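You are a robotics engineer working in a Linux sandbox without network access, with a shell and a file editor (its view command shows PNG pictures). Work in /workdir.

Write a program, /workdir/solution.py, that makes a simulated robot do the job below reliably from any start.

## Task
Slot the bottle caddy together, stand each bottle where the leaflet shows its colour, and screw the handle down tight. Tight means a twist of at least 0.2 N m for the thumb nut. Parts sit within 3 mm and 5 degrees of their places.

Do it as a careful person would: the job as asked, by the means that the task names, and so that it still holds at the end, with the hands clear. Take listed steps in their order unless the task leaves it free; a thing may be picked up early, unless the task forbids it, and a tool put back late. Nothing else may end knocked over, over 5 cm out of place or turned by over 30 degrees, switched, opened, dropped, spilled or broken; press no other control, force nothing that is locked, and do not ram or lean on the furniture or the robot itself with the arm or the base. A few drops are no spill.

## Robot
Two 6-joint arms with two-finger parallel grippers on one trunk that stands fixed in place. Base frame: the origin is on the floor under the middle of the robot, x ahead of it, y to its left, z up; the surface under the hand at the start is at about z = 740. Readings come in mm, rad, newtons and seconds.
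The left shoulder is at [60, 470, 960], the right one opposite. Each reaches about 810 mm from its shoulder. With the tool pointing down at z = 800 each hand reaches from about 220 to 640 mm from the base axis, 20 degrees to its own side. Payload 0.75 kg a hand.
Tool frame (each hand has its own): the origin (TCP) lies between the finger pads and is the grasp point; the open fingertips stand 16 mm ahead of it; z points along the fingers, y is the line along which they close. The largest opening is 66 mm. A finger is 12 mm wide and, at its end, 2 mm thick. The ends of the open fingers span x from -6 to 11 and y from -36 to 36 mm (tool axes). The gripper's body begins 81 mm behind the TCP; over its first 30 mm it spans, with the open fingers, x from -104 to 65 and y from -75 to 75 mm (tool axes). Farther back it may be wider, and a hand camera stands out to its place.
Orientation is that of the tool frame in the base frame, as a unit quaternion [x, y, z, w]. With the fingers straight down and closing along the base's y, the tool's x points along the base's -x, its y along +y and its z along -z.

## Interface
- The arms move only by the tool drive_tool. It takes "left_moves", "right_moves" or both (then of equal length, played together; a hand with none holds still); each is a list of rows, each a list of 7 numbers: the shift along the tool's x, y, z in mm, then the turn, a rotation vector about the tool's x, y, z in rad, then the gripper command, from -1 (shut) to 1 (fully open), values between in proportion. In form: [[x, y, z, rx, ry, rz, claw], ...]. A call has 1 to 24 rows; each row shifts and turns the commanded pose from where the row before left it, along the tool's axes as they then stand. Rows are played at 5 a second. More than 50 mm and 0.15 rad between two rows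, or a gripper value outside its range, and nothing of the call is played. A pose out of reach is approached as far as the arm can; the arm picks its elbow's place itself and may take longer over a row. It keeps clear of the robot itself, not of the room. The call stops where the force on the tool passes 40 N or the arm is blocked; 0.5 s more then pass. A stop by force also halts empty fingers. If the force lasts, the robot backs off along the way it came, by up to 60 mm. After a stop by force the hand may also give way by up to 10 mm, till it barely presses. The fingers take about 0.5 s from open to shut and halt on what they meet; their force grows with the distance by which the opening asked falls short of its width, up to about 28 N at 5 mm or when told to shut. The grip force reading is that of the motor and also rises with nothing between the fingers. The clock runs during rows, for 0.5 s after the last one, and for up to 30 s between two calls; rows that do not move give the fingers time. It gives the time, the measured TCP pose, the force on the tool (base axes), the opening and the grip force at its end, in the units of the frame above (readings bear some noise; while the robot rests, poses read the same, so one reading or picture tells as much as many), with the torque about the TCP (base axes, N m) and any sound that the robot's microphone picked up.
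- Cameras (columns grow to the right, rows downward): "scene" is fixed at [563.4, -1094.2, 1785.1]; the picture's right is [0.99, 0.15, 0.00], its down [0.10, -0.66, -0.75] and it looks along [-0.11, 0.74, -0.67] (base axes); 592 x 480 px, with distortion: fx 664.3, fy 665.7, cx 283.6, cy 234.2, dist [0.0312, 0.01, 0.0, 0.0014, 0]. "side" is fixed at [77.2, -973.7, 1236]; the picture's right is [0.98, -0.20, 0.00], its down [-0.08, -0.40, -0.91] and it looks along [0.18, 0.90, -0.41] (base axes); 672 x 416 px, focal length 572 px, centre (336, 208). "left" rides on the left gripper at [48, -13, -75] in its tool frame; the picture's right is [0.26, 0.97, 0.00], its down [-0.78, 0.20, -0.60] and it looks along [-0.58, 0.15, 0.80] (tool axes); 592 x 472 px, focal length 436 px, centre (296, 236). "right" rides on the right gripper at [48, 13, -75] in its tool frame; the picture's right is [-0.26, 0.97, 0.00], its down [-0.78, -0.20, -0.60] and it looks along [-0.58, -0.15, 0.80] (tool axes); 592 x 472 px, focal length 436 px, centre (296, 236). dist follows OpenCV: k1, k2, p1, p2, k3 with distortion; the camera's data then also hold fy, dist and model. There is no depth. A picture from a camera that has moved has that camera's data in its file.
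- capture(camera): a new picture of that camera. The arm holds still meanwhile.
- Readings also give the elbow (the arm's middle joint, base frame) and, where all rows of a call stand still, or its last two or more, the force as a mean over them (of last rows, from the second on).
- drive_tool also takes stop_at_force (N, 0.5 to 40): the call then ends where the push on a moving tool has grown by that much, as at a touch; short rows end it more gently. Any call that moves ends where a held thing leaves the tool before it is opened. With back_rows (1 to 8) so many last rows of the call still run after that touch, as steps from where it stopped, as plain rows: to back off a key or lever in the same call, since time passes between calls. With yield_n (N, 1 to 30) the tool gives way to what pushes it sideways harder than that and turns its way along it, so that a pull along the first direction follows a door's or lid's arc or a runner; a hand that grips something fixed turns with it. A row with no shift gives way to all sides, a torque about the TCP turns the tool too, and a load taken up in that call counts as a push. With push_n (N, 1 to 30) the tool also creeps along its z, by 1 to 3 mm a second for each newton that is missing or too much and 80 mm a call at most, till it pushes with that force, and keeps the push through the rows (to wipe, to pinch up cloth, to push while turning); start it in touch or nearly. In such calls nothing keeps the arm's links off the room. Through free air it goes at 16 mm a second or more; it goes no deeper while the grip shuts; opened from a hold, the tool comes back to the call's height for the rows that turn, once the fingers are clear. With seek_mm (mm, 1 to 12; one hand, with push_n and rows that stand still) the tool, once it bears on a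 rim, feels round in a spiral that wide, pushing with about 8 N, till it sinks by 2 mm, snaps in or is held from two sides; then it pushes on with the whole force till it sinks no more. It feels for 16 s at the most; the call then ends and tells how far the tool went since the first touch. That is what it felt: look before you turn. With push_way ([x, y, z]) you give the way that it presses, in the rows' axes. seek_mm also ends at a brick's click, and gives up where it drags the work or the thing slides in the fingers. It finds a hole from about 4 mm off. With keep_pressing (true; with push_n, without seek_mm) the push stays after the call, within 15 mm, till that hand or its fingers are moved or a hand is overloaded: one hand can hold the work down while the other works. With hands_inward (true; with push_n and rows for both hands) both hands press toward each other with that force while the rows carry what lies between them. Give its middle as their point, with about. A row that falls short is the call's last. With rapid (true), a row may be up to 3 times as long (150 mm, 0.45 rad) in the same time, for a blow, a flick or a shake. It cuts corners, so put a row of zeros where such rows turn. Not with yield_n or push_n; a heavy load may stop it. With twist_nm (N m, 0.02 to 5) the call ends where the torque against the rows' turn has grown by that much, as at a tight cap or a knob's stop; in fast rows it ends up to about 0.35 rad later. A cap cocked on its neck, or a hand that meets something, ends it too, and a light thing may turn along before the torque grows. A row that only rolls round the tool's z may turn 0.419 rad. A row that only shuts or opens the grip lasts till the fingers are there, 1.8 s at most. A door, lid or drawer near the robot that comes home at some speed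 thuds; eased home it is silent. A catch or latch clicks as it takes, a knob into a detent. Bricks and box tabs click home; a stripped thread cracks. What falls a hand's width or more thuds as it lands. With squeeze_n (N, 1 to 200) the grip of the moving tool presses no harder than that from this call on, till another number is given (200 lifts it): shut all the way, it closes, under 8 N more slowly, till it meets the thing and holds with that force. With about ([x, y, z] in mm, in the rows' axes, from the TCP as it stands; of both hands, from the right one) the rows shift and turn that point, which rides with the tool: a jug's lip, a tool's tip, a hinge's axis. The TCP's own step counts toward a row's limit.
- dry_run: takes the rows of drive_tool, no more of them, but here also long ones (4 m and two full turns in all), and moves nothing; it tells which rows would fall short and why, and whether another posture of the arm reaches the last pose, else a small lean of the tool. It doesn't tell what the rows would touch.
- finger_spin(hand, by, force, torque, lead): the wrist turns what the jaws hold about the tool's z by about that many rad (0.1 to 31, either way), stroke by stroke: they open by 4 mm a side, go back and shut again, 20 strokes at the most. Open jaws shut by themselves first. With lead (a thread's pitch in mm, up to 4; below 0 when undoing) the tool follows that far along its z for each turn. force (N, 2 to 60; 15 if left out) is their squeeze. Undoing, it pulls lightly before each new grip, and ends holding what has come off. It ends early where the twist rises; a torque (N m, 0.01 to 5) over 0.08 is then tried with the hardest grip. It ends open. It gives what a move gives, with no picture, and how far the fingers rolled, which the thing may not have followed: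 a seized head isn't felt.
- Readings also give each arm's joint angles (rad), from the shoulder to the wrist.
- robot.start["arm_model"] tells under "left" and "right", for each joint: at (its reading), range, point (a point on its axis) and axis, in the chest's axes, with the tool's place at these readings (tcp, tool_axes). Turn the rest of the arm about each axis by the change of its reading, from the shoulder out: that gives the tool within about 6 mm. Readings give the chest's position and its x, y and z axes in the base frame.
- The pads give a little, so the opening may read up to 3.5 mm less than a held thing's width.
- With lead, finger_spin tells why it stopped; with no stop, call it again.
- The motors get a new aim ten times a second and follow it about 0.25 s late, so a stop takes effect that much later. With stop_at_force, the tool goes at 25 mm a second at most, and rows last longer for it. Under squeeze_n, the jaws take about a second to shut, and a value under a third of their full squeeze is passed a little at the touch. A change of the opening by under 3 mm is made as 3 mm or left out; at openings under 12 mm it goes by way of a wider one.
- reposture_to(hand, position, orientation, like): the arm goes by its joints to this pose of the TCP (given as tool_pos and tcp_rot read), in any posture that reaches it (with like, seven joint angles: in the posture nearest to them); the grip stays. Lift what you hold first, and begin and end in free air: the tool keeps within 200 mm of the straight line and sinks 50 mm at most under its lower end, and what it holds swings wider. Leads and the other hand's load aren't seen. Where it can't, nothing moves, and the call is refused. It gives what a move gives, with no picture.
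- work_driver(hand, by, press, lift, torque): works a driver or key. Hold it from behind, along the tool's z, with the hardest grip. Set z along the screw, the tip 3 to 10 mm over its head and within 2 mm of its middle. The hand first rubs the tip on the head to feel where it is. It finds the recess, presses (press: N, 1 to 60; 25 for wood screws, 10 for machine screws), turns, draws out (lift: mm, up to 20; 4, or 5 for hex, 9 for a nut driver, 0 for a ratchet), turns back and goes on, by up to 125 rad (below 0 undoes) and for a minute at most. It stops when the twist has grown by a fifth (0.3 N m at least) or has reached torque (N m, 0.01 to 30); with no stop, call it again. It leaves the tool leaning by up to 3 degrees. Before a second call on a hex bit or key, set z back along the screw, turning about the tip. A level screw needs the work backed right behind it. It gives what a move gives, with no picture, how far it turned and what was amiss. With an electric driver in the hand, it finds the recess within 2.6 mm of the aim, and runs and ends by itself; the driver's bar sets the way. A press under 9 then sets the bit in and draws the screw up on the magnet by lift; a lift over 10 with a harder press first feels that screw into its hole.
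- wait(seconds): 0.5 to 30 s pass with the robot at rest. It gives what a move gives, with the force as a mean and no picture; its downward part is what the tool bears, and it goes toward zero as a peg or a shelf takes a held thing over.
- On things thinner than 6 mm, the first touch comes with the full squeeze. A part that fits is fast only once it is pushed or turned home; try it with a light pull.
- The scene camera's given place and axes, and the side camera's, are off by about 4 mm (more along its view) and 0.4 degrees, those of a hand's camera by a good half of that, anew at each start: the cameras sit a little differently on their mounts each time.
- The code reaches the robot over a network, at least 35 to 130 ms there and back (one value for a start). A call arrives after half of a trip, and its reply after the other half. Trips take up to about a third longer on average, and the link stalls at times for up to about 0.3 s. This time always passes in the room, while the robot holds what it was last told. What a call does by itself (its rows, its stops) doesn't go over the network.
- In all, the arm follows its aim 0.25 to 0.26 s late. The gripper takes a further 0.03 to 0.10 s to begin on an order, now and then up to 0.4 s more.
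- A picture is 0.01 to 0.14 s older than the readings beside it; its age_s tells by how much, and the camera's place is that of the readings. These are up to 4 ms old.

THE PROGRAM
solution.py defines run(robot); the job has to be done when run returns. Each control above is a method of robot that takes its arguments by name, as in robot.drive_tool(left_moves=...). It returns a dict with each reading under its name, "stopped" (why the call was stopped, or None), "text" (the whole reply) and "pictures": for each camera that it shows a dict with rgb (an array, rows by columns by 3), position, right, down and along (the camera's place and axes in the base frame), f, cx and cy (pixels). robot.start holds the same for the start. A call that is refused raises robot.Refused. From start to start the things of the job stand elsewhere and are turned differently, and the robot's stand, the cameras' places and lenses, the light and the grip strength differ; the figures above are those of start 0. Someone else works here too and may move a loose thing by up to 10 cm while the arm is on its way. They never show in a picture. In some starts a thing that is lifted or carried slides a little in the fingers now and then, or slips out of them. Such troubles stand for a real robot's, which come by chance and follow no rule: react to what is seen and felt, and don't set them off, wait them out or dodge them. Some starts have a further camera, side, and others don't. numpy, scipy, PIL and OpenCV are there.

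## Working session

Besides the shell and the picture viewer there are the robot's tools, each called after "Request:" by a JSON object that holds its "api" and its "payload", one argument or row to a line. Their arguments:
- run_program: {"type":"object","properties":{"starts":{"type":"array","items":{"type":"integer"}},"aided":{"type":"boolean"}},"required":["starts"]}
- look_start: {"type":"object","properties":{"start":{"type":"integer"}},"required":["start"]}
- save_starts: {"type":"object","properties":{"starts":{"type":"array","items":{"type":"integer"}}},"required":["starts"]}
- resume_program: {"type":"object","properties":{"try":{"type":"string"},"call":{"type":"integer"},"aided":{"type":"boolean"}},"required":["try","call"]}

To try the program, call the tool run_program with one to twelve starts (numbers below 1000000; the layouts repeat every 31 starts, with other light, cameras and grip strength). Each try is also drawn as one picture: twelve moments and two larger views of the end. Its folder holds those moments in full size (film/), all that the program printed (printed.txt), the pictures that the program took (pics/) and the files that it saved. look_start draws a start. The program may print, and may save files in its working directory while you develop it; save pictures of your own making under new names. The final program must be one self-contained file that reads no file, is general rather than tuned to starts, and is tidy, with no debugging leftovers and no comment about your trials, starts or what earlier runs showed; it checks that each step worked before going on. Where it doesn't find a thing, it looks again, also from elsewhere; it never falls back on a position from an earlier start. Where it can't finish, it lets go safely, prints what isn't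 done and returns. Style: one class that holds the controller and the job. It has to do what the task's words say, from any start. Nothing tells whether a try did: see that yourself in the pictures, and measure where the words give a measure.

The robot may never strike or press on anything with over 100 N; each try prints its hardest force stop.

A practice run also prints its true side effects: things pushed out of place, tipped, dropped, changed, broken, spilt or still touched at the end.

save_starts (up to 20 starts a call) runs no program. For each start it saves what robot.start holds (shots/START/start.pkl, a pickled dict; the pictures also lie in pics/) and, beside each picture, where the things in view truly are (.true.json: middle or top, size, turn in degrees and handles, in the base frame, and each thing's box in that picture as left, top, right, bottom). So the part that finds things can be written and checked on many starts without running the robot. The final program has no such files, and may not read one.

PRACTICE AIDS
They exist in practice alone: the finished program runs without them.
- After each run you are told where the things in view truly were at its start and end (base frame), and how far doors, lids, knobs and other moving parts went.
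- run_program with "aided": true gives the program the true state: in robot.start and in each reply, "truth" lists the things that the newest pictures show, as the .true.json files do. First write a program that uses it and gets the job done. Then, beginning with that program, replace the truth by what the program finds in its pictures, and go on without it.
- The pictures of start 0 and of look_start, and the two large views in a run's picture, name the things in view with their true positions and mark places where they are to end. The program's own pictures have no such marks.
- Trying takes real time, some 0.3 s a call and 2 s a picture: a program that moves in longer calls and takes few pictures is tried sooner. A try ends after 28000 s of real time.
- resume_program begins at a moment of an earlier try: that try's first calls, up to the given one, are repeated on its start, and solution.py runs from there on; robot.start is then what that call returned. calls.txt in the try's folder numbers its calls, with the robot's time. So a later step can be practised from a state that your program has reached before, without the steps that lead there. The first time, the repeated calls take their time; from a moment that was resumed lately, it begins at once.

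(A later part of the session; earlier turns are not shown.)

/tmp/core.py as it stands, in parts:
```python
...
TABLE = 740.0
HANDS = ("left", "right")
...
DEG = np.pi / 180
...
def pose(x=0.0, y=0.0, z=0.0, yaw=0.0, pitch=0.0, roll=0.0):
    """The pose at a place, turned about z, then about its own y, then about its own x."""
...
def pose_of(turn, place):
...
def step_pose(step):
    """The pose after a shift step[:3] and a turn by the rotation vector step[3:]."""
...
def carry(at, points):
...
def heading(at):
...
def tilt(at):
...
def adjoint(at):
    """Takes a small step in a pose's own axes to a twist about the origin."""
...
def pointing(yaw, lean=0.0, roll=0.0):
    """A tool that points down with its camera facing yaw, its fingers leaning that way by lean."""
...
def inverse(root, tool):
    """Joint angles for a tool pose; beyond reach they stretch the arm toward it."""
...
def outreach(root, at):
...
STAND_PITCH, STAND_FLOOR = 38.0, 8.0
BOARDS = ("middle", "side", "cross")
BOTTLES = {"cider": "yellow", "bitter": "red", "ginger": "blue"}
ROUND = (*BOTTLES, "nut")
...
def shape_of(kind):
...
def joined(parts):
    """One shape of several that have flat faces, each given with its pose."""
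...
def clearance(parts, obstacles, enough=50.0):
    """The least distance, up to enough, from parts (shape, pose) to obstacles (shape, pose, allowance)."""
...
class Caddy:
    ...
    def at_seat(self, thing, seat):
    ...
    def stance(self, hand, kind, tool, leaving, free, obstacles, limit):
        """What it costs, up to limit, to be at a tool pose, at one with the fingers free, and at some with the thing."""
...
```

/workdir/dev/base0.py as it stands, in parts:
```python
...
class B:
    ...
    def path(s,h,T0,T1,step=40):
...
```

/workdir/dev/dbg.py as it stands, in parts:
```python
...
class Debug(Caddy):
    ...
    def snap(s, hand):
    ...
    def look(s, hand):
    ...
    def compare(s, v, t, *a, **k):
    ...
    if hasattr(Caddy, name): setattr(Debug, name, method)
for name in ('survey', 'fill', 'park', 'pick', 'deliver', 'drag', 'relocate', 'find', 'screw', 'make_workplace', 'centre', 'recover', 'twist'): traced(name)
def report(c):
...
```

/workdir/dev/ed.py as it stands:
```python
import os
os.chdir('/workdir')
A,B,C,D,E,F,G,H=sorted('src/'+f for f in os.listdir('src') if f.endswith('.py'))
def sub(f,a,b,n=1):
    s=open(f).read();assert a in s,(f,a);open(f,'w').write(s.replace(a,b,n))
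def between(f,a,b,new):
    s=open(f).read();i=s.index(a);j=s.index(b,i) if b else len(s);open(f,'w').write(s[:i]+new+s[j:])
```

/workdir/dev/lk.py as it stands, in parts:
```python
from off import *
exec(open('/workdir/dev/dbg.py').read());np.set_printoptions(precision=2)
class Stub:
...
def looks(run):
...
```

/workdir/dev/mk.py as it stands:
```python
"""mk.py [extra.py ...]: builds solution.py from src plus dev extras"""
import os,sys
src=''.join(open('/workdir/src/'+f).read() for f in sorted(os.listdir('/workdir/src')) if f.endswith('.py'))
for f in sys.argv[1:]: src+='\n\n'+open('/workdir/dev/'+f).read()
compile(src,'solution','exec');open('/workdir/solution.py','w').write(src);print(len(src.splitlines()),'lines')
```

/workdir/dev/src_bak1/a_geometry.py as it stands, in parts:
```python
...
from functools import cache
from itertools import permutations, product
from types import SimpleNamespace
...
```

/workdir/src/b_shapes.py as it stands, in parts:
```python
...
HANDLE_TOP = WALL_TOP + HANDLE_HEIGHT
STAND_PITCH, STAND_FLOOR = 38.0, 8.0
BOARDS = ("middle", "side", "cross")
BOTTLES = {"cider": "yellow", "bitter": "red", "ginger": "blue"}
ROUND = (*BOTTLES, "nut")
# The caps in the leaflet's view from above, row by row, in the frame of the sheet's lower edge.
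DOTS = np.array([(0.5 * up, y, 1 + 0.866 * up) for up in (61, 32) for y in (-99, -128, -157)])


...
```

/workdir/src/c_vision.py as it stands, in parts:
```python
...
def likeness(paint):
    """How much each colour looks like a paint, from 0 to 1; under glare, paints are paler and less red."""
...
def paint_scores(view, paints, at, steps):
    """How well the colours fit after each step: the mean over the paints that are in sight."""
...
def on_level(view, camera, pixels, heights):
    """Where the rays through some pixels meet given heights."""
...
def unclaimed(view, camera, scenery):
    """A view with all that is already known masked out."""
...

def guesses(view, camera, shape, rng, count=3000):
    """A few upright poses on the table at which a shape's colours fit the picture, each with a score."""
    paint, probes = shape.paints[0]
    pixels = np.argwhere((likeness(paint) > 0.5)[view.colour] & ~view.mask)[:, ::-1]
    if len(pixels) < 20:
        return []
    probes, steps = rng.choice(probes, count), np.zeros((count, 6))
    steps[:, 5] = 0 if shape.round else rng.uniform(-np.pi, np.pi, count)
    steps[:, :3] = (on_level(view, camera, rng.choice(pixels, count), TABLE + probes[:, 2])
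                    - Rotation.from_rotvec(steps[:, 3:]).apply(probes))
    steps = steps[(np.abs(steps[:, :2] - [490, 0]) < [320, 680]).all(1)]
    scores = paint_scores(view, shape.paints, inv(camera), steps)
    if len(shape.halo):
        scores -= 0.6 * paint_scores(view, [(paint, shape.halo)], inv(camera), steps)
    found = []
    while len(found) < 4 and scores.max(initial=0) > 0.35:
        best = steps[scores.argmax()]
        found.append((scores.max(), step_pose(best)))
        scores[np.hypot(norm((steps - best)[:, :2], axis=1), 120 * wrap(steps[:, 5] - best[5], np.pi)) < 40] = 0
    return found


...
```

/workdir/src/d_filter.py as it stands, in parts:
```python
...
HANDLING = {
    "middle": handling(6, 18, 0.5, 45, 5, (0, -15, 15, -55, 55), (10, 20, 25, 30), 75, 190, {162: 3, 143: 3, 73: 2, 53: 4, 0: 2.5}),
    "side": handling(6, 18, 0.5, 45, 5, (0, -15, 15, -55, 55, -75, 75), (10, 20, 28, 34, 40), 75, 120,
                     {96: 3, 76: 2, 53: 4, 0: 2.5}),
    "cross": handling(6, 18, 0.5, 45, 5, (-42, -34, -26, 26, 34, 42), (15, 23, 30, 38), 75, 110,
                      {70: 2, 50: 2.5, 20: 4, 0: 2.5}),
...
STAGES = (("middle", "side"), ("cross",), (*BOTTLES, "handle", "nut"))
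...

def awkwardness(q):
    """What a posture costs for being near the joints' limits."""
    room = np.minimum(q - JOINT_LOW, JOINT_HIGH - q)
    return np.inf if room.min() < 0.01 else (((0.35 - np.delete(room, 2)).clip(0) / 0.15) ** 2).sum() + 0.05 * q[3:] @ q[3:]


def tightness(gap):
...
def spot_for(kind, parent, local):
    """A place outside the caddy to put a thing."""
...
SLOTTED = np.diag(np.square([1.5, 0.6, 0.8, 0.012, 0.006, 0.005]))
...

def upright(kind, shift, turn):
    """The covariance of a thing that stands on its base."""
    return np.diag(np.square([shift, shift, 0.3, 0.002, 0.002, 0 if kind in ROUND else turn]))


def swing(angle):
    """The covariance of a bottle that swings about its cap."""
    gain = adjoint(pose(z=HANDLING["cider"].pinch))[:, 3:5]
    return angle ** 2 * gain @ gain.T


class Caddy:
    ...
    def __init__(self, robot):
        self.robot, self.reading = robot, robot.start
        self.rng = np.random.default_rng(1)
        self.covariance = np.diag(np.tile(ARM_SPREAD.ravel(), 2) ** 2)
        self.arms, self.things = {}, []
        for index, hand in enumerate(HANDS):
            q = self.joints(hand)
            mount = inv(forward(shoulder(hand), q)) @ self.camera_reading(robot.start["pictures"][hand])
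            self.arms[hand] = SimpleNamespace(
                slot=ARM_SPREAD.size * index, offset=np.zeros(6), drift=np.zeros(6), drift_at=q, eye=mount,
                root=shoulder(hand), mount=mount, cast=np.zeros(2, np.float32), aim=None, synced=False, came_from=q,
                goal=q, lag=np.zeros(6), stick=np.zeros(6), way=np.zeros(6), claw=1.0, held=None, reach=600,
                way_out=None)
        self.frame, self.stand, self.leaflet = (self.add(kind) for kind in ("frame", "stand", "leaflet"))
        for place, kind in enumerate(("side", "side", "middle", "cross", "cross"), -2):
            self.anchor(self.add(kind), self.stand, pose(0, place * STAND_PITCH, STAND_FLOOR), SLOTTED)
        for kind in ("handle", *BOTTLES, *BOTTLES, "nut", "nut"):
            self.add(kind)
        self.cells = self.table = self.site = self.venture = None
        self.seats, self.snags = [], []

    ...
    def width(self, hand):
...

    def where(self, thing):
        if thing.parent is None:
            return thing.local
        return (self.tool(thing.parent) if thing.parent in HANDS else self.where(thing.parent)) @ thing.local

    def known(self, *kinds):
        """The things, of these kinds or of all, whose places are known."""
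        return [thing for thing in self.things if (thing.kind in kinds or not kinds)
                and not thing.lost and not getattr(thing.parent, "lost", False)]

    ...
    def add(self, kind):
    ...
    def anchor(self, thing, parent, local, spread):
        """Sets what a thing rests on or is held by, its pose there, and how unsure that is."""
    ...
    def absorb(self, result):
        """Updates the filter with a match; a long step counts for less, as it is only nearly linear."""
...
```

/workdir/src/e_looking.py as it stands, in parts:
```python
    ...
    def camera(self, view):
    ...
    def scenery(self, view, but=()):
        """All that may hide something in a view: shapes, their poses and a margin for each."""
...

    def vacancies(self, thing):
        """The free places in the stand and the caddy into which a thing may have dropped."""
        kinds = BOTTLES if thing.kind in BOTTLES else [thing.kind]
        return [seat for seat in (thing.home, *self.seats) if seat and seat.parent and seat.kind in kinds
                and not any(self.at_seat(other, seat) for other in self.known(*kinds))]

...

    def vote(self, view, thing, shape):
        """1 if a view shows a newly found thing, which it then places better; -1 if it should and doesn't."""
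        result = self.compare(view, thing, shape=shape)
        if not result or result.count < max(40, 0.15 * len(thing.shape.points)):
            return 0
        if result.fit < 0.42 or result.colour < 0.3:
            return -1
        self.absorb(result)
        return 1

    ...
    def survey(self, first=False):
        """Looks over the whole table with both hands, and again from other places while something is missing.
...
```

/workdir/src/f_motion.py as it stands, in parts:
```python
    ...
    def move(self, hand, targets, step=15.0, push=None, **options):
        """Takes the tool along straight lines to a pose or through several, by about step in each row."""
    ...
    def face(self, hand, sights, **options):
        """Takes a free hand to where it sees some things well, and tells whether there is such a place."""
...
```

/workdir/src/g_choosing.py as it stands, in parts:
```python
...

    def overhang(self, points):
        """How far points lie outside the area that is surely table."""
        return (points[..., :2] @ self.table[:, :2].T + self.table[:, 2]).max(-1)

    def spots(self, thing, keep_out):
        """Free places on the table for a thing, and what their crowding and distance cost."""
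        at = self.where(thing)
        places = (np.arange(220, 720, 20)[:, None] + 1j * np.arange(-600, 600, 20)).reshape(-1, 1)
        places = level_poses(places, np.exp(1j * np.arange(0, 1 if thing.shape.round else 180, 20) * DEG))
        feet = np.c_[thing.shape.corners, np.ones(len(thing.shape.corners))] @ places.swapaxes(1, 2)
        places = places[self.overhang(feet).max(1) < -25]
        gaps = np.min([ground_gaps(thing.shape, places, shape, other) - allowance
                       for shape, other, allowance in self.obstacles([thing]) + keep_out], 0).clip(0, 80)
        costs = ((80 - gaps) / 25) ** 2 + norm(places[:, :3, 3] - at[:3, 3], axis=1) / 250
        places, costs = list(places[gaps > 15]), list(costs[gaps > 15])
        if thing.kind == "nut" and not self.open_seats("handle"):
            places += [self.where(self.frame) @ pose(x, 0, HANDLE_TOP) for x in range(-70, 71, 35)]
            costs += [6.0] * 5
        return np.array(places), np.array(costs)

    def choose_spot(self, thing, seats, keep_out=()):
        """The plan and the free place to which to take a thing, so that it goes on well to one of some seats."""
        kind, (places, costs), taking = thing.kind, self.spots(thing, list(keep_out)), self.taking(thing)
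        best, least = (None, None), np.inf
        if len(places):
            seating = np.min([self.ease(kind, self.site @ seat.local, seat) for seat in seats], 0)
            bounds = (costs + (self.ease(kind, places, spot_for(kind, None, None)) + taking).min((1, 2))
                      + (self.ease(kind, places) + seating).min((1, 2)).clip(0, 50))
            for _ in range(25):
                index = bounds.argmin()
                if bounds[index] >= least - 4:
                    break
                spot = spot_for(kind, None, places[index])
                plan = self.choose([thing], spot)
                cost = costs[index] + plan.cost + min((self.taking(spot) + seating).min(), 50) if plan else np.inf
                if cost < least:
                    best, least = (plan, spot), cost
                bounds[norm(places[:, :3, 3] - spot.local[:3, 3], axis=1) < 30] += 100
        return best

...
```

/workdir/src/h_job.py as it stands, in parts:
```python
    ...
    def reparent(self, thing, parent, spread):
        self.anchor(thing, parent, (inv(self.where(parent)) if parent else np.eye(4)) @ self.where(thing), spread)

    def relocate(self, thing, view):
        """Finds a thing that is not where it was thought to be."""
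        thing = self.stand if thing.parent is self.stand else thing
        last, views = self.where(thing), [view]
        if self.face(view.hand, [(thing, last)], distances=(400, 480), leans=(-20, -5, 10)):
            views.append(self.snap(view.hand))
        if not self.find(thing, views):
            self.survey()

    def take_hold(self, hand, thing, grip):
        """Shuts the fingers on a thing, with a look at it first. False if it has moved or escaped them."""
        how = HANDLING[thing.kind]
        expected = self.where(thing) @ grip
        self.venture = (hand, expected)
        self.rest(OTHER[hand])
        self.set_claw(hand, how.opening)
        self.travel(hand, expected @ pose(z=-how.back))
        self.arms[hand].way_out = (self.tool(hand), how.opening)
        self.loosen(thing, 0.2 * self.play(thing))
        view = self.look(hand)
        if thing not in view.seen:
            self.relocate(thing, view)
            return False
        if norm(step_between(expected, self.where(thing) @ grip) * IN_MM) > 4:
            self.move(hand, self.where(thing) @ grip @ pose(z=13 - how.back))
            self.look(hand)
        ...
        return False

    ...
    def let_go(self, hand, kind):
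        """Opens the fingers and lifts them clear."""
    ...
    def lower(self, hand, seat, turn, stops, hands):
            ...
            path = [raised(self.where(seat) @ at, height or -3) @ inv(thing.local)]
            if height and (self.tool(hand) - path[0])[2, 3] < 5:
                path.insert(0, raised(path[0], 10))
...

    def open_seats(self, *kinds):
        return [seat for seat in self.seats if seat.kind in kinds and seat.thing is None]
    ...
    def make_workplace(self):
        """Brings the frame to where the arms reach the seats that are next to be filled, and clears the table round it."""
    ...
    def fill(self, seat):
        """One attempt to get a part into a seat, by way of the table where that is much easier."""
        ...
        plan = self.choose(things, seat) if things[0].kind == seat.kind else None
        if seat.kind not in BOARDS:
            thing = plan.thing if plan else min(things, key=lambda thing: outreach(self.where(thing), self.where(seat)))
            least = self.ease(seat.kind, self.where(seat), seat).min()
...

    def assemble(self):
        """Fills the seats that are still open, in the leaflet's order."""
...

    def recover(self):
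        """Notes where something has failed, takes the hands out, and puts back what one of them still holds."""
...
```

```bash
cd /workdir/dev && sed -n 1,92p ../src/a_geometry.py | grep -v '^$' | sed -n 1,75p; sed -n '/^def guesses/,/^def leaflet/p' ../src/c_vision.py | tail -5
```

```text
"""Slots the bottle caddy together, fills it as the leaflet shows, and screws the handle down.
The hand cameras match shape models to their pictures. One Kalman filter holds the places of all
things together with the errors of both arms, so that each look improves both. Lengths are in mm.
"""
from contextlib import suppress
from functools import cache
from itertools import islice, permutations, product
from types import SimpleNamespace
import cv2
import numpy as np
from numpy.linalg import inv, norm
from scipy.interpolate import PchipInterpolator
from scipy.ndimage import map_coordinates
from scipy.sparse.csgraph import dijkstra
from scipy.spatial import ConvexHull
from scipy.spatial.transform import Rotation
TABLE = 740.0
HANDS = ("left", "right")
OTHER = {"left": "right", "right": "left"}
SIDE = {"left": 1, "right": -1}
JOINT_SIGNS = {"left": np.array([-1, 1, 1, -1, 1, -1]), "right": np.ones(6)}
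UPPER_ARM, ELBOW_BEND, FOREARM, HAND = np.hypot(59.55, 300), np.arctan2(59.55, 300), 300.0, 199.7
JOINT_LOW = np.array([-2.2, -1.3, 0.42, -2.6, 0.2, -2.96])
JOINT_HIGH = np.array([2.2, 1.2, 2.75, 2.6, 2.14, 2.96])
STIFFNESS = np.array([43.0, 290, 200, 12, 130, 10])
OPENING = 66.0
DEG = np.pi / 180
UP = np.array([0.0, 0, 1])
# ---------------------------------------------------------------- poses and kinematics
def pose(x=0.0, y=0.0, z=0.0, yaw=0.0, pitch=0.0, roll=0.0):
    """The pose at a place, turned about z, then about its own y, then about its own x."""
    (cz, cy, cx), (sz, sy, sx) = np.cos([yaw, pitch, roll]), np.sin([yaw, pitch, roll])
    return np.array([[cz * cy, cz * sy * sx - sz * cx, cz * sy * cx + sz * sx, x],
                     [sz * cy, sz * sy * sx + cz * cx, sz * sy * cx - cz * sx, y],
                     [-sy, cy * sx, cy * cx, z],
                     [0, 0, 0, 1]])
def pose_of(turn, place):
    out = np.eye(4)
    out[:3, :3], out[:3, 3] = turn, place
    return out
def step_pose(step):
    """The pose after a shift step[:3] and a turn by the rotation vector step[3:]."""
    return pose_of(Rotation.from_rotvec(step[3:]).as_matrix(), step[:3])
def step_between(first, second):
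    change = inv(first) @ second
    return np.r_[change[:3, 3], Rotation.from_matrix(change[:3, :3]).as_rotvec()]
def stride(first, second):
    step = step_between(first, second)
    return max(norm(step[:3]), 300 * norm(step[3:]))
def blend(first, second, part):
    return first @ step_pose(step_between(first, second) * part)
def raised(at, height):
    return pose(z=height) @ at
def carry(at, points):
    return np.asarray(points) @ at[:3, :3].T + at[:3, 3]
def heading(at):
    return np.arctan2(at[1, 0], at[0, 0])
def tilt(at):
    return np.arccos(np.clip(at[2, 2], -1, 1))
def wrap(angle, period=2 * np.pi):
    return (angle + period / 2) % period - period / 2
def unit(vectors):
    return vectors / (norm(vectors, axis=-1, keepdims=True) + 1e-12)
        scores[np.hypot(norm((steps - best)[:, :2], axis=1), 120 * wrap(steps[:, 5] - best[5], np.pi)) < 40] = 0
    return found


def leaflet_dots(view, camera):
```

```bash
cd /workdir/dev && cat > /tmp/e.py <<'E'
from ed import *
sub(A,'from itertools import islice, permutations','from itertools import permutations')
sub(B,'''ROUND = (*BOTTLES, "nut")
''','''ROUND = (*BOTTLES, "nut")
# The pose of a bottle that lies on its side, from the point under its middle.
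FALLEN = pose(-72, 0, 27.5, pitch=np.pi / 2)
''')
between(C,'def guesses(','def leaflet_dots','''def guesses(view, camera, shape, rest, rng, count=3000):
    """A few places on the table at which the colours of a shape, in a resting pose, fit the picture, each with a score."""
    paints = [(name, carry(rest, probes)) for name, probes in shape.paints]
    paint, probes = paints[0]
    pixels = np.argwhere((likeness(paint) > 0.5)[view.colour] & ~view.mask)[:, ::-1]
    if len(pixels) < 20:
        return []
    probes, steps = rng.choice(probes, count), np.zeros((count, 6))
    steps[:, 5] = 0 if shape.round and not lies(rest) else rng.uniform(-np.pi, np.pi, count)
    steps[:, :3] = (on_level(view, camera, rng.choice(pixels, count), TABLE + probes[:, 2])
                    - Rotation.from_rotvec(steps[:, 3:]).apply(probes))
    steps = steps[(np.abs(steps[:, :2] - [490, 0]) < [320, 680]).all(1)]
    scores = paint_scores(view, paints, inv(camera), steps)
    if len(shape.halo):
        scores -= 0.6 * paint_scores(view, [(paint, carry(rest, shape.halo))], inv(camera), steps)
    found = []
    while len(found) < 4 and scores.max(initial=0) > 0.35:
        best = steps[scores.argmax()]
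        found.append((scores.max(), step_pose(best)))
        scores[np.hypot(norm((steps - best)[:, :2], axis=1), 120 * wrap(steps[:, 5] - best[5], np.pi)) < 40] = 0
    return found


''')
sub(A,'''def wrap(angle''','''def lies(at):
    return tilt(at) > 1


def wrap(angle''')
between(D,'def upright(','def swing','''def resting(kind, shift, turn, at=np.eye(4)):
    """The covariance of a thing that rests on a level surface, upright or turned as in a pose."""
    gain = adjoint(pose_of(at[:3, :3].T, 0)) * [shift, shift, 0.3, 0.002, 0.002, turn * (kind not in ROUND or lies(at))]
    return gain @ gain.T


''')
import re
for f in (E,F,G,H):
    s=open(f).read(); open(f,'w').write(s.replace('upright(','resting('))
between(D,'    def where(self, thing):','    def known','''    def where(self, thing):
        """The pose of a thing, a seat or a hand; None stands for the base."""
        if thing is None or thing in HANDS:
            return self.tool(thing) if thing else np.eye(4)
        return self.where(thing.parent) @ thing.local

''')
sub(H,'(inv(self.where(parent)) if parent else np.eye(4)) @','inv(self.where(parent)) @')
sub(E,'else resting(thing.kind, 3, 0.03)','else resting(thing.kind, 3, 0.03, thing.local)')
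between(E,'    def vacancies(','    def vote(','''    def free(self, seats, *kinds):
        return [seat for seat in seats if not any(self.at_seat(thing, seat) for thing in self.known(*kinds))]

    def vacancies(self, thing):
        """The free places in the stand and the caddy into which a thing may have dropped."""
        kinds = BOTTLES if thing.kind in BOTTLES else [thing.kind]
        return self.free([seat for seat in (thing.home, *self.seats) if seat and seat.parent and seat.kind in kinds], *kinds)

    def has_room(self, thing, at):
        """Whether the other things leave room for one at a pose."""
        others = self.obstacles([other for other in self.things if thing in (other, other.parent)])
        return (clearance([(thing.shape, at)], others, 0) > -6
                and all(outreach(at, self.where(twin)) > 15 for twin in self.known(thing.kind) if twin is not thing))

    def hunches(self, thing, shape, views):
        """Where a lost thing might be: a view that shows the place, and what anchor() needs to put it there."""
        along = thing.local[:3, 0] if thing is self.frame and self.seats else np.zeros(3)
        rests = [np.eye(4), FALLEN] if thing.kind in BOTTLES and self.seats else [np.eye(4)]
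        for rest in rests if thing.kind not in BOARDS else ():
            options = []
            for view in views:
                left = unclaimed(view, self.camera(view), self.scenery(view))
                options += [(score, view, at) for score, at in guesses(left, self.camera(view), shape, rest, self.rng)]
            spread = resting(thing.kind, min(20, 0.2 * thing.shape.radius), 0.15, rest)
            for _, view, at in sorted(options, key=lambda option: -option[0])[:12]:
                yield view, (None, at @ pose(yaw=np.pi * (at[:3, 0] @ along < 0)) @ rest, spread)
        for seat, view in product(self.vacancies(thing), views):
            yield view, (seat.parent, seat.local, 4 * SLOTTED)

    def find(self, thing, views):
        """Searches some views for a thing that is anywhere on the table, or in a place that fits it."""
        riders = [(other.shape, other.local) for other in self.things if other.parent is thing is self.stand]
        shape = joined([*riders, (thing.shape, np.eye(4))]) if riders else None
        thing.lost, matches = True, []
        for view, place in list(self.hunches(thing, shape or thing.shape, views)):
            self.anchor(thing, *place)
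            result = self.compare(view, thing, shape=shape)
            if (result and result.fit > 0.45 and result.colour > 0.45 and result.count > 0.25 * len(thing.shape.points)
                    and (thing.parent or self.has_room(thing, thing.local @ step_pose(result.step)))):
                matches.append((result.merit + 0.05 * np.log(result.count), result, view, place))
        for _, result, first, place in sorted(matches, key=lambda found: -found[0])[:4]:
            self.anchor(thing, *place)
            self.absorb(result)
            if sum(self.vote(view, thing, shape) for view in (first, *views)) > 0:
                return True
        thing.parent, thing.lost = None, True
        return False

''')
sub(D,'''def awkwardness(q):''','''def rearing(at, slide):
    """The poses of a fallen bottle as it is drawn along by slide, its neck a little raised, and tipped up over its heel."""
    heel = pose(*at[:2, 3], TABLE - 1, np.arctan2(at[1, 2], at[0, 2]))
    stages = [(0, 90), (0, 80), *((slide, angle) for angle in range(75, -1, -15))]
    poses = np.array([heel @ pose(shift, pitch=angle * DEG) @ pose(-28) for shift, angle in stages])
    return poses @ pose(yaw=heading(inv(poses[0]) @ at))


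def awkwardness(q):''')
sub(G,'''    def overhang(self, points):''','''    def choose_rearing(self, thing, limit=60.0):
        """The best hand, tool poses and end pose, in a fallen bottle's own axes, for standing it up, or None."""
        how, at, best = HANDLING[thing.kind], self.where(thing), None
        obstacles = self.obstacles([thing])
        walls = [(shape_of("table"), np.eye(4), -4), *obstacles]
        for slide in (0, 30, 60, 100):
            poses = rearing(at, slide)
            room = clearance([(thing.shape, place) for place in poses[2:]], obstacles, 25)
            base = slide / 20 + min(tightness(room), 30) + max(self.overhang(poses[-1, :3, 3]) + 30, 0) / 5
            for hand, spin, first, last in product(HANDS, range(0, 360, 15), (-120, -90, -60, 60, 90, 120), (0, -25, 25)):
                leans = np.interp(range(len(poses)), (2, len(poses) - 1), (first, last)) * DEG
                tools = poses @ [pose(z=how.pinch) @ pointing(spin * DEG, lean) @ pose(-2) for lean in leans]
                rolled = np.ptp([inverse(self.arms[hand].root, tool)[5] for tool in tools[::3]])
                cost = base + 20 * tools[0, 2, 1] ** 2 + 2 * rolled ** 2
                for tool, leaving in ((tools[0], []), (tools[-1], list(tools[2:-1]))):
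                    if cost < limit:
                        cost += self.stance(hand, thing.kind, tool, leaving, tool @ pose(z=-how.back), walls, limit - cost)
                if cost < limit:
                    best, limit = (hand, inv(at) @ tools, inv(at) @ poses[-1]), cost
        return best

    def overhang(self, points):''')
sub(G,'''        """Free places on the table for a thing, and what their crowding and distance cost."""
        at = self.where(thing)
''','''        """Free places for a thing, on the table or in the stand, and what their crowding and distance cost."""
        if thing.kind in BOARDS:
            slots = self.free([spot_for(thing.kind, self.stand, local) for local in STAND_SLOTS], *BOARDS)
            return np.array([self.where(slot) for slot in slots]), np.zeros(len(slots))
        at = self.where(thing)
''')
sub(G,'''        best, least = (None, None), np.inf
''','''        parent, best, least = self.stand if kind in BOARDS else None, (None, None), np.inf
''')
sub(G,'spot = spot_for(kind, None, places[index])','spot = spot_for(kind, parent, inv(self.where(parent)) @ places[index])')
sub(G,'bounds[norm(places[:, :3, 3] - spot.local[:3, 3], axis=1) < 30] += 100','bounds[outreach(places[index], places) < 30] += 100')
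sub(B,'''STAND_PITCH, STAND_FLOOR = 38.0, 8.0
''','''STAND_PITCH, STAND_FLOOR = 38.0, 8.0
STAND_SLOTS = [pose(0, place * STAND_PITCH, STAND_FLOOR) for place in range(-2, 3)]
''')
sub(D,'''        for place, kind in enumerate(("side", "side", "middle", "cross", "cross"), -2):
            self.anchor(self.add(kind), self.stand, pose(0, place * STAND_PITCH, STAND_FLOOR), SLOTTED)''','''        for kind, local in zip(("side", "side", "middle", "cross", "cross"), STAND_SLOTS):
            self.anchor(self.add(kind), self.stand, local, SLOTTED)''')
sub(H,'''        if seat.kind not in BOARDS:
            thing = plan.thing if plan''','''        if plan is None or seat.kind not in BOARDS:
            thing = plan.thing if plan''')
sub(H,'''    def open_seats(self, *kinds):''','''    def stand_up(self, thing):
        """Tips a fallen bottle up by its cap, which pivots between the pads."""
        plan = self.choose_rearing(thing)
        if plan is None:
            raise RuntimeError(f"no hand can stand the {thing.kind} up")
        hand, tools, end = plan
        if self.take_hold(hand, thing, tools[0]):
            at = self.where(thing)
            self.move(hand, at @ tools[1:], 10, np.zeros(3))
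            self.anchor(thing, None, pose(*(at @ end)[:2, 3], TABLE), resting(thing.kind, 10, 0))
            self.let_go(hand, thing.kind)
            self.confirm(hand, thing)

    def open_seats(self, *kinds):''')
between(H,'    def relocate(','    def take_hold','''    def confirm(self, hand, thing):
        """Looks whether a thing is where it was thought to be, and searches for it if it is not."""
        views = [self.look(hand)]
        if thing in views[0].seen:
            return True
        thing = self.stand if thing.parent is self.stand else thing
        if self.face(hand, [(thing, self.where(thing))], distances=(400, 480), leans=(-20, -5, 10)):
            views.append(self.snap(hand))
        if not self.find(thing, views):
            self.survey()
        return False

''')
sub(H,'''        view = self.look(hand)
        if thing not in view.seen:
            self.relocate(thing, view)
            return False
''','''        if not self.confirm(hand, thing):
            return False
''')
sub(H,'''            view = self.look(hand)
            if self.frame not in view.seen:
                self.relocate(self.frame, view)
''','''            self.confirm(hand, self.frame)
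''')
between(H,'    def assemble(','    def recover','''    def tidy(self):
        """Searches for bottles that are no longer seen, and stands up those that have fallen."""
        if any(thing.misses > 2 and not thing.parent for thing in self.known(*BOTTLES)):
            self.survey()
        for _ in range(6):
            fallen = [thing for thing in self.known(*BOTTLES) if lies(thing.local)]
            if not fallen:
                return
            self.stand_up(fallen[0])
        raise RuntimeError("a bottle does not stand up")

    def assemble(self):
        """Fills the seats that are still open, in the leaflet's order."""
        self.tidy()
        for kinds in STAGES:
            if self.open_seats(*kinds) and not any(thing.parent for thing in self.known(*BOTTLES)):
                self.make_workplace()
            for kind in kinds:
                for _ in range(8):
                    if self.open_seats(kind):
                        self.tidy()
                        self.fill(max(self.open_seats(kind), key=lambda seat: self.where(seat)[0, 3]))
                if self.open_seats(kind):
                    raise RuntimeError(f"the {kind} is not in its place")

''')
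sub(H,'''            if height and (self.tool(hand) - path[0])[2, 3] < 5:''','''            if self.room(hand, inverse(self.arms[hand].root, path[0]), self.obstacles(), 0, self.width(hand)) < -3:
                raise RuntimeError(f"the {thing.kind} has shifted too far in the fingers")
            if height and (self.tool(hand) - path[0])[2, 3] < 5:''')
sub('/workdir/dev/dbg.py',"'relocate', ","'stand_up', ")
E
./py /tmp/e.py; cat > /tmp/t.py <<'E'
from lk import *
import time
def views_of(r,L,c,idx):
    out=[]
    for i in idx:
        c0=at(r,L[i]); c.reading=c0.reading; v=c.snap(L[i]['hand']); v.rgb=r.pic['rgb']; out.append(v)
    return out
for run,call in (('033_start147',550),('033_start128',220),('033_start134',0)):
    r,L=looks(run)
    i=[i for i,l in enumerate(L) if l['call']>call][0]
    c=at(r,L[i+14]); V=views_of(r,L,c,range(i,i+14))
    if '128' in run: t=c.known('cider')[1]
    else: t=[t for t in c.things if t.lost][0]
    t0=time.time(); ok=c.find(t,V); print(t.kind,ok,carry(c.where(t),[0,0,72]),tilt(c.where(t)),time.time()-t0,[x['centre'] for x in L[i]['truth'] if t.kind in x['name']])
    if ok and lies(t.local):
        t0=time.time(); p=c.choose_rearing(t); print(time.time()-t0,p[0]); 
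        for x in c.where(t)@p[1]: print(x[:3,3],x[:3,2],inverse(c.arms[p[0]].root,x))
r,L=looks('033_start134')
for i in (181,445,446): 
    c=at(r,L[i]); v=c.look(L[i]['hand']); print(i,[(t.kind,round(tilt(c.where(t)),2),round(c.compare(v,t).colour,2)) for t in v.seen if t.kind in('cross','nut')])
r,L=looks('033_start150')
for i in (273,274): 
    c=at(r,L[i]); v=c.look(L[i]['hand']); print(i,[(t.kind,round(tilt(c.where(t)),2),round(c.compare(v,t).colour,2)) for t in v.seen if t.kind in('cross','nut')])
E
./py /tmp/t.py
```

```text
ginger True [ 514.3  -548.48  767.6 ] 1.570714428503219 0.8817100524902344 [[512.0, -551.0, 767.0], [439.0, -508.0, 812.0]]
1.1164722442626953 right
[ 467.66 -601.66  766.  ] [ 0.33  0.38 -0.87] [-0.54  0.58  1.92  0.82  0.72  1.1 ]
[ 472.18 -596.51  790.37] [ 0.23  0.26 -0.94] [-0.45  0.51  1.88  0.5   0.73  1.47]
[ 475.47 -592.75  802.02] [ 0.17  0.19 -0.97] [-0.4   0.48  1.85  0.35  0.76  1.65]
[ 489.23 -577.07  833.16] [ 0.19  0.22 -0.96] [-0.36  0.43  1.81  0.37  0.83  1.69]
[ 507.84 -555.85  857.85] [ 0.21  0.24 -0.95] [-0.31  0.41  1.76  0.39  0.88  1.74]
[ 530.04 -530.53  874.39] [ 0.24  0.27 -0.93] [-0.26  0.42  1.69  0.41  0.91  1.8 ]
[ 554.32 -502.84  881.66] [ 0.26  0.29 -0.92] [-0.2   0.45  1.61  0.43  0.92  1.86]
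[ 579.03 -474.66  879.15] [ 0.28  0.32 -0.91] [-0.14  0.51  1.54  0.46  0.91  1.9 ]
cider True [ 502.61 -439.44  767.11] 1.572356343060105 2.0930919647216797 [[508.0, -433.0, 767.0], [642.0, -108.0, 812.0]]
1.938420057296753 right
[ 482.54 -507.27  766.  ] [ 0.14  0.48 -0.87] [-0.31  0.63  1.81  0.72  0.86  1.02]
[ 484.48 -500.69  790.37] [ 0.1   0.33 -0.94] [-0.22  0.54  1.8   0.48  0.84  1.31]
[ 468.88 -553.44  802.02] [ 0.07  0.25 -0.97] [-0.31  0.5   1.8   0.34  0.88  1.32]
[ 474.79 -533.44  833.16] [ 0.08  0.28 -0.96] [-0.28  0.43  1.79  0.37  0.95  1.36]
[ 482.8  -506.37  857.85] [ 0.09  0.31 -0.95] [-0.23  0.39  1.76  0.4   1.    1.41]
[ 492.36 -474.08  874.39] [ 0.1   0.34 -0.93] [-0.16  0.38  1.74  0.43  1.02  1.47]
[ 502.81 -438.76  881.66] [ 0.11  0.37 -0.92] [-0.09  0.38  1.71  0.47  1.02  1.52]
[ 513.44 -402.83  879.15] [ 0.12  0.41 -0.91] [-0.02  0.41  1.68  0.51  0.99  1.56]
cider True [ 308.6  -424.15  811.82] 0.001510551368699514 0.21489167213439941 [[308.0, -421.0, 812.0], [564.0, -321.0, 812.0]]
181 [('cross', 0.01, 0.9)]
445 [('cross', 0.01, 0.68), ('cross', 0.01, 0.33), ('nut', 0.0, 0.49)]
446 [('cross', 0.01, 0.74), ('cross', 0.0, 0.33), ('nut', 0.0, 0.6)]
273 [('nut', 0.0, 0.58)]
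274 [('nut', 0.0, 0.59)]
```

```bash
cd /workdir/dev && cat all.sh; timeout 560 bash all.sh "[4,17,25,10,13,29]" 2>&1 | tail -12 | cut -c1-250; cd .. && python dev/mk.py dbg.py
```

```text
cd /workdir/dev;(python t17.py "${1:-range(31)}[::2]" x > /tmp/a.txt 2>&1 & python t17.py "${1:-range(31)}[1::2]" x >/tmp/b.txt 2>&1; wait; cat /tmp/a.txt /tmp/b.txt)
  File "/workdir/dev/t17.py", line 28, in <module>
    c=one(st)
  File "/workdir/dev/fake.py", line 40, in one
    try: c.survey();c.seats=c.make_seats();c.assemble()
         ~~~~~~~~^^
  File "/workdir/dev/fake.py", line 21, in survey
    [s.rest(h) for h in sorted(HANDS,key=lambda h:s.tool(h)[0,3])];seed(s,s.truth);s.cells=['blue','yellow','red','red','yellow','blue']
                                                                   ~~~~^^^^^^^^^^^
  File "/workdir/dev/off.py", line 25, in seed
    c.anchor(c.stand,None,S,upright('stand',sd,.01))
                            ^^^^^^^
NameError: name 'upright' is not defined. Did you mean: 'copyright'?
2284 lines
```

```bash
cd /workdir/dev && sed -i 's/upright(/resting(/g' *.py; timeout 560 bash all.sh "[4,17,25,10,13,29]" 2>&1 | tail -12 | cut -c1-250
```

```text
4 38s (441,127,79) P P P sidL10:11 DL(345,94,121) DR(310,-46,91) P  ok
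25 41s (549,-40,175) P P P P P DR(411,49,155) DR(342,-23,113) P  ok
13 36s (471,-13,80) P P DL(369,45,118) P croL23:15 DR(343,-63,95) P hanL40:12 P nutL45:11  ok
17 37s (514,61,108) P P P P P DL(474,119,115) DR(390,37,77) DL(334,-64,99)  ok
10 34s (544,-16,14) P P P P P DR(442,-43,14) DL(433,59,153) DR(436,-67,117) DR(418,-130,140) P hanL40:19  ok
29 34s (435,27,96) P DL(392,54,112) DR(343,-38,85) P P P nutL45:11  ok
```

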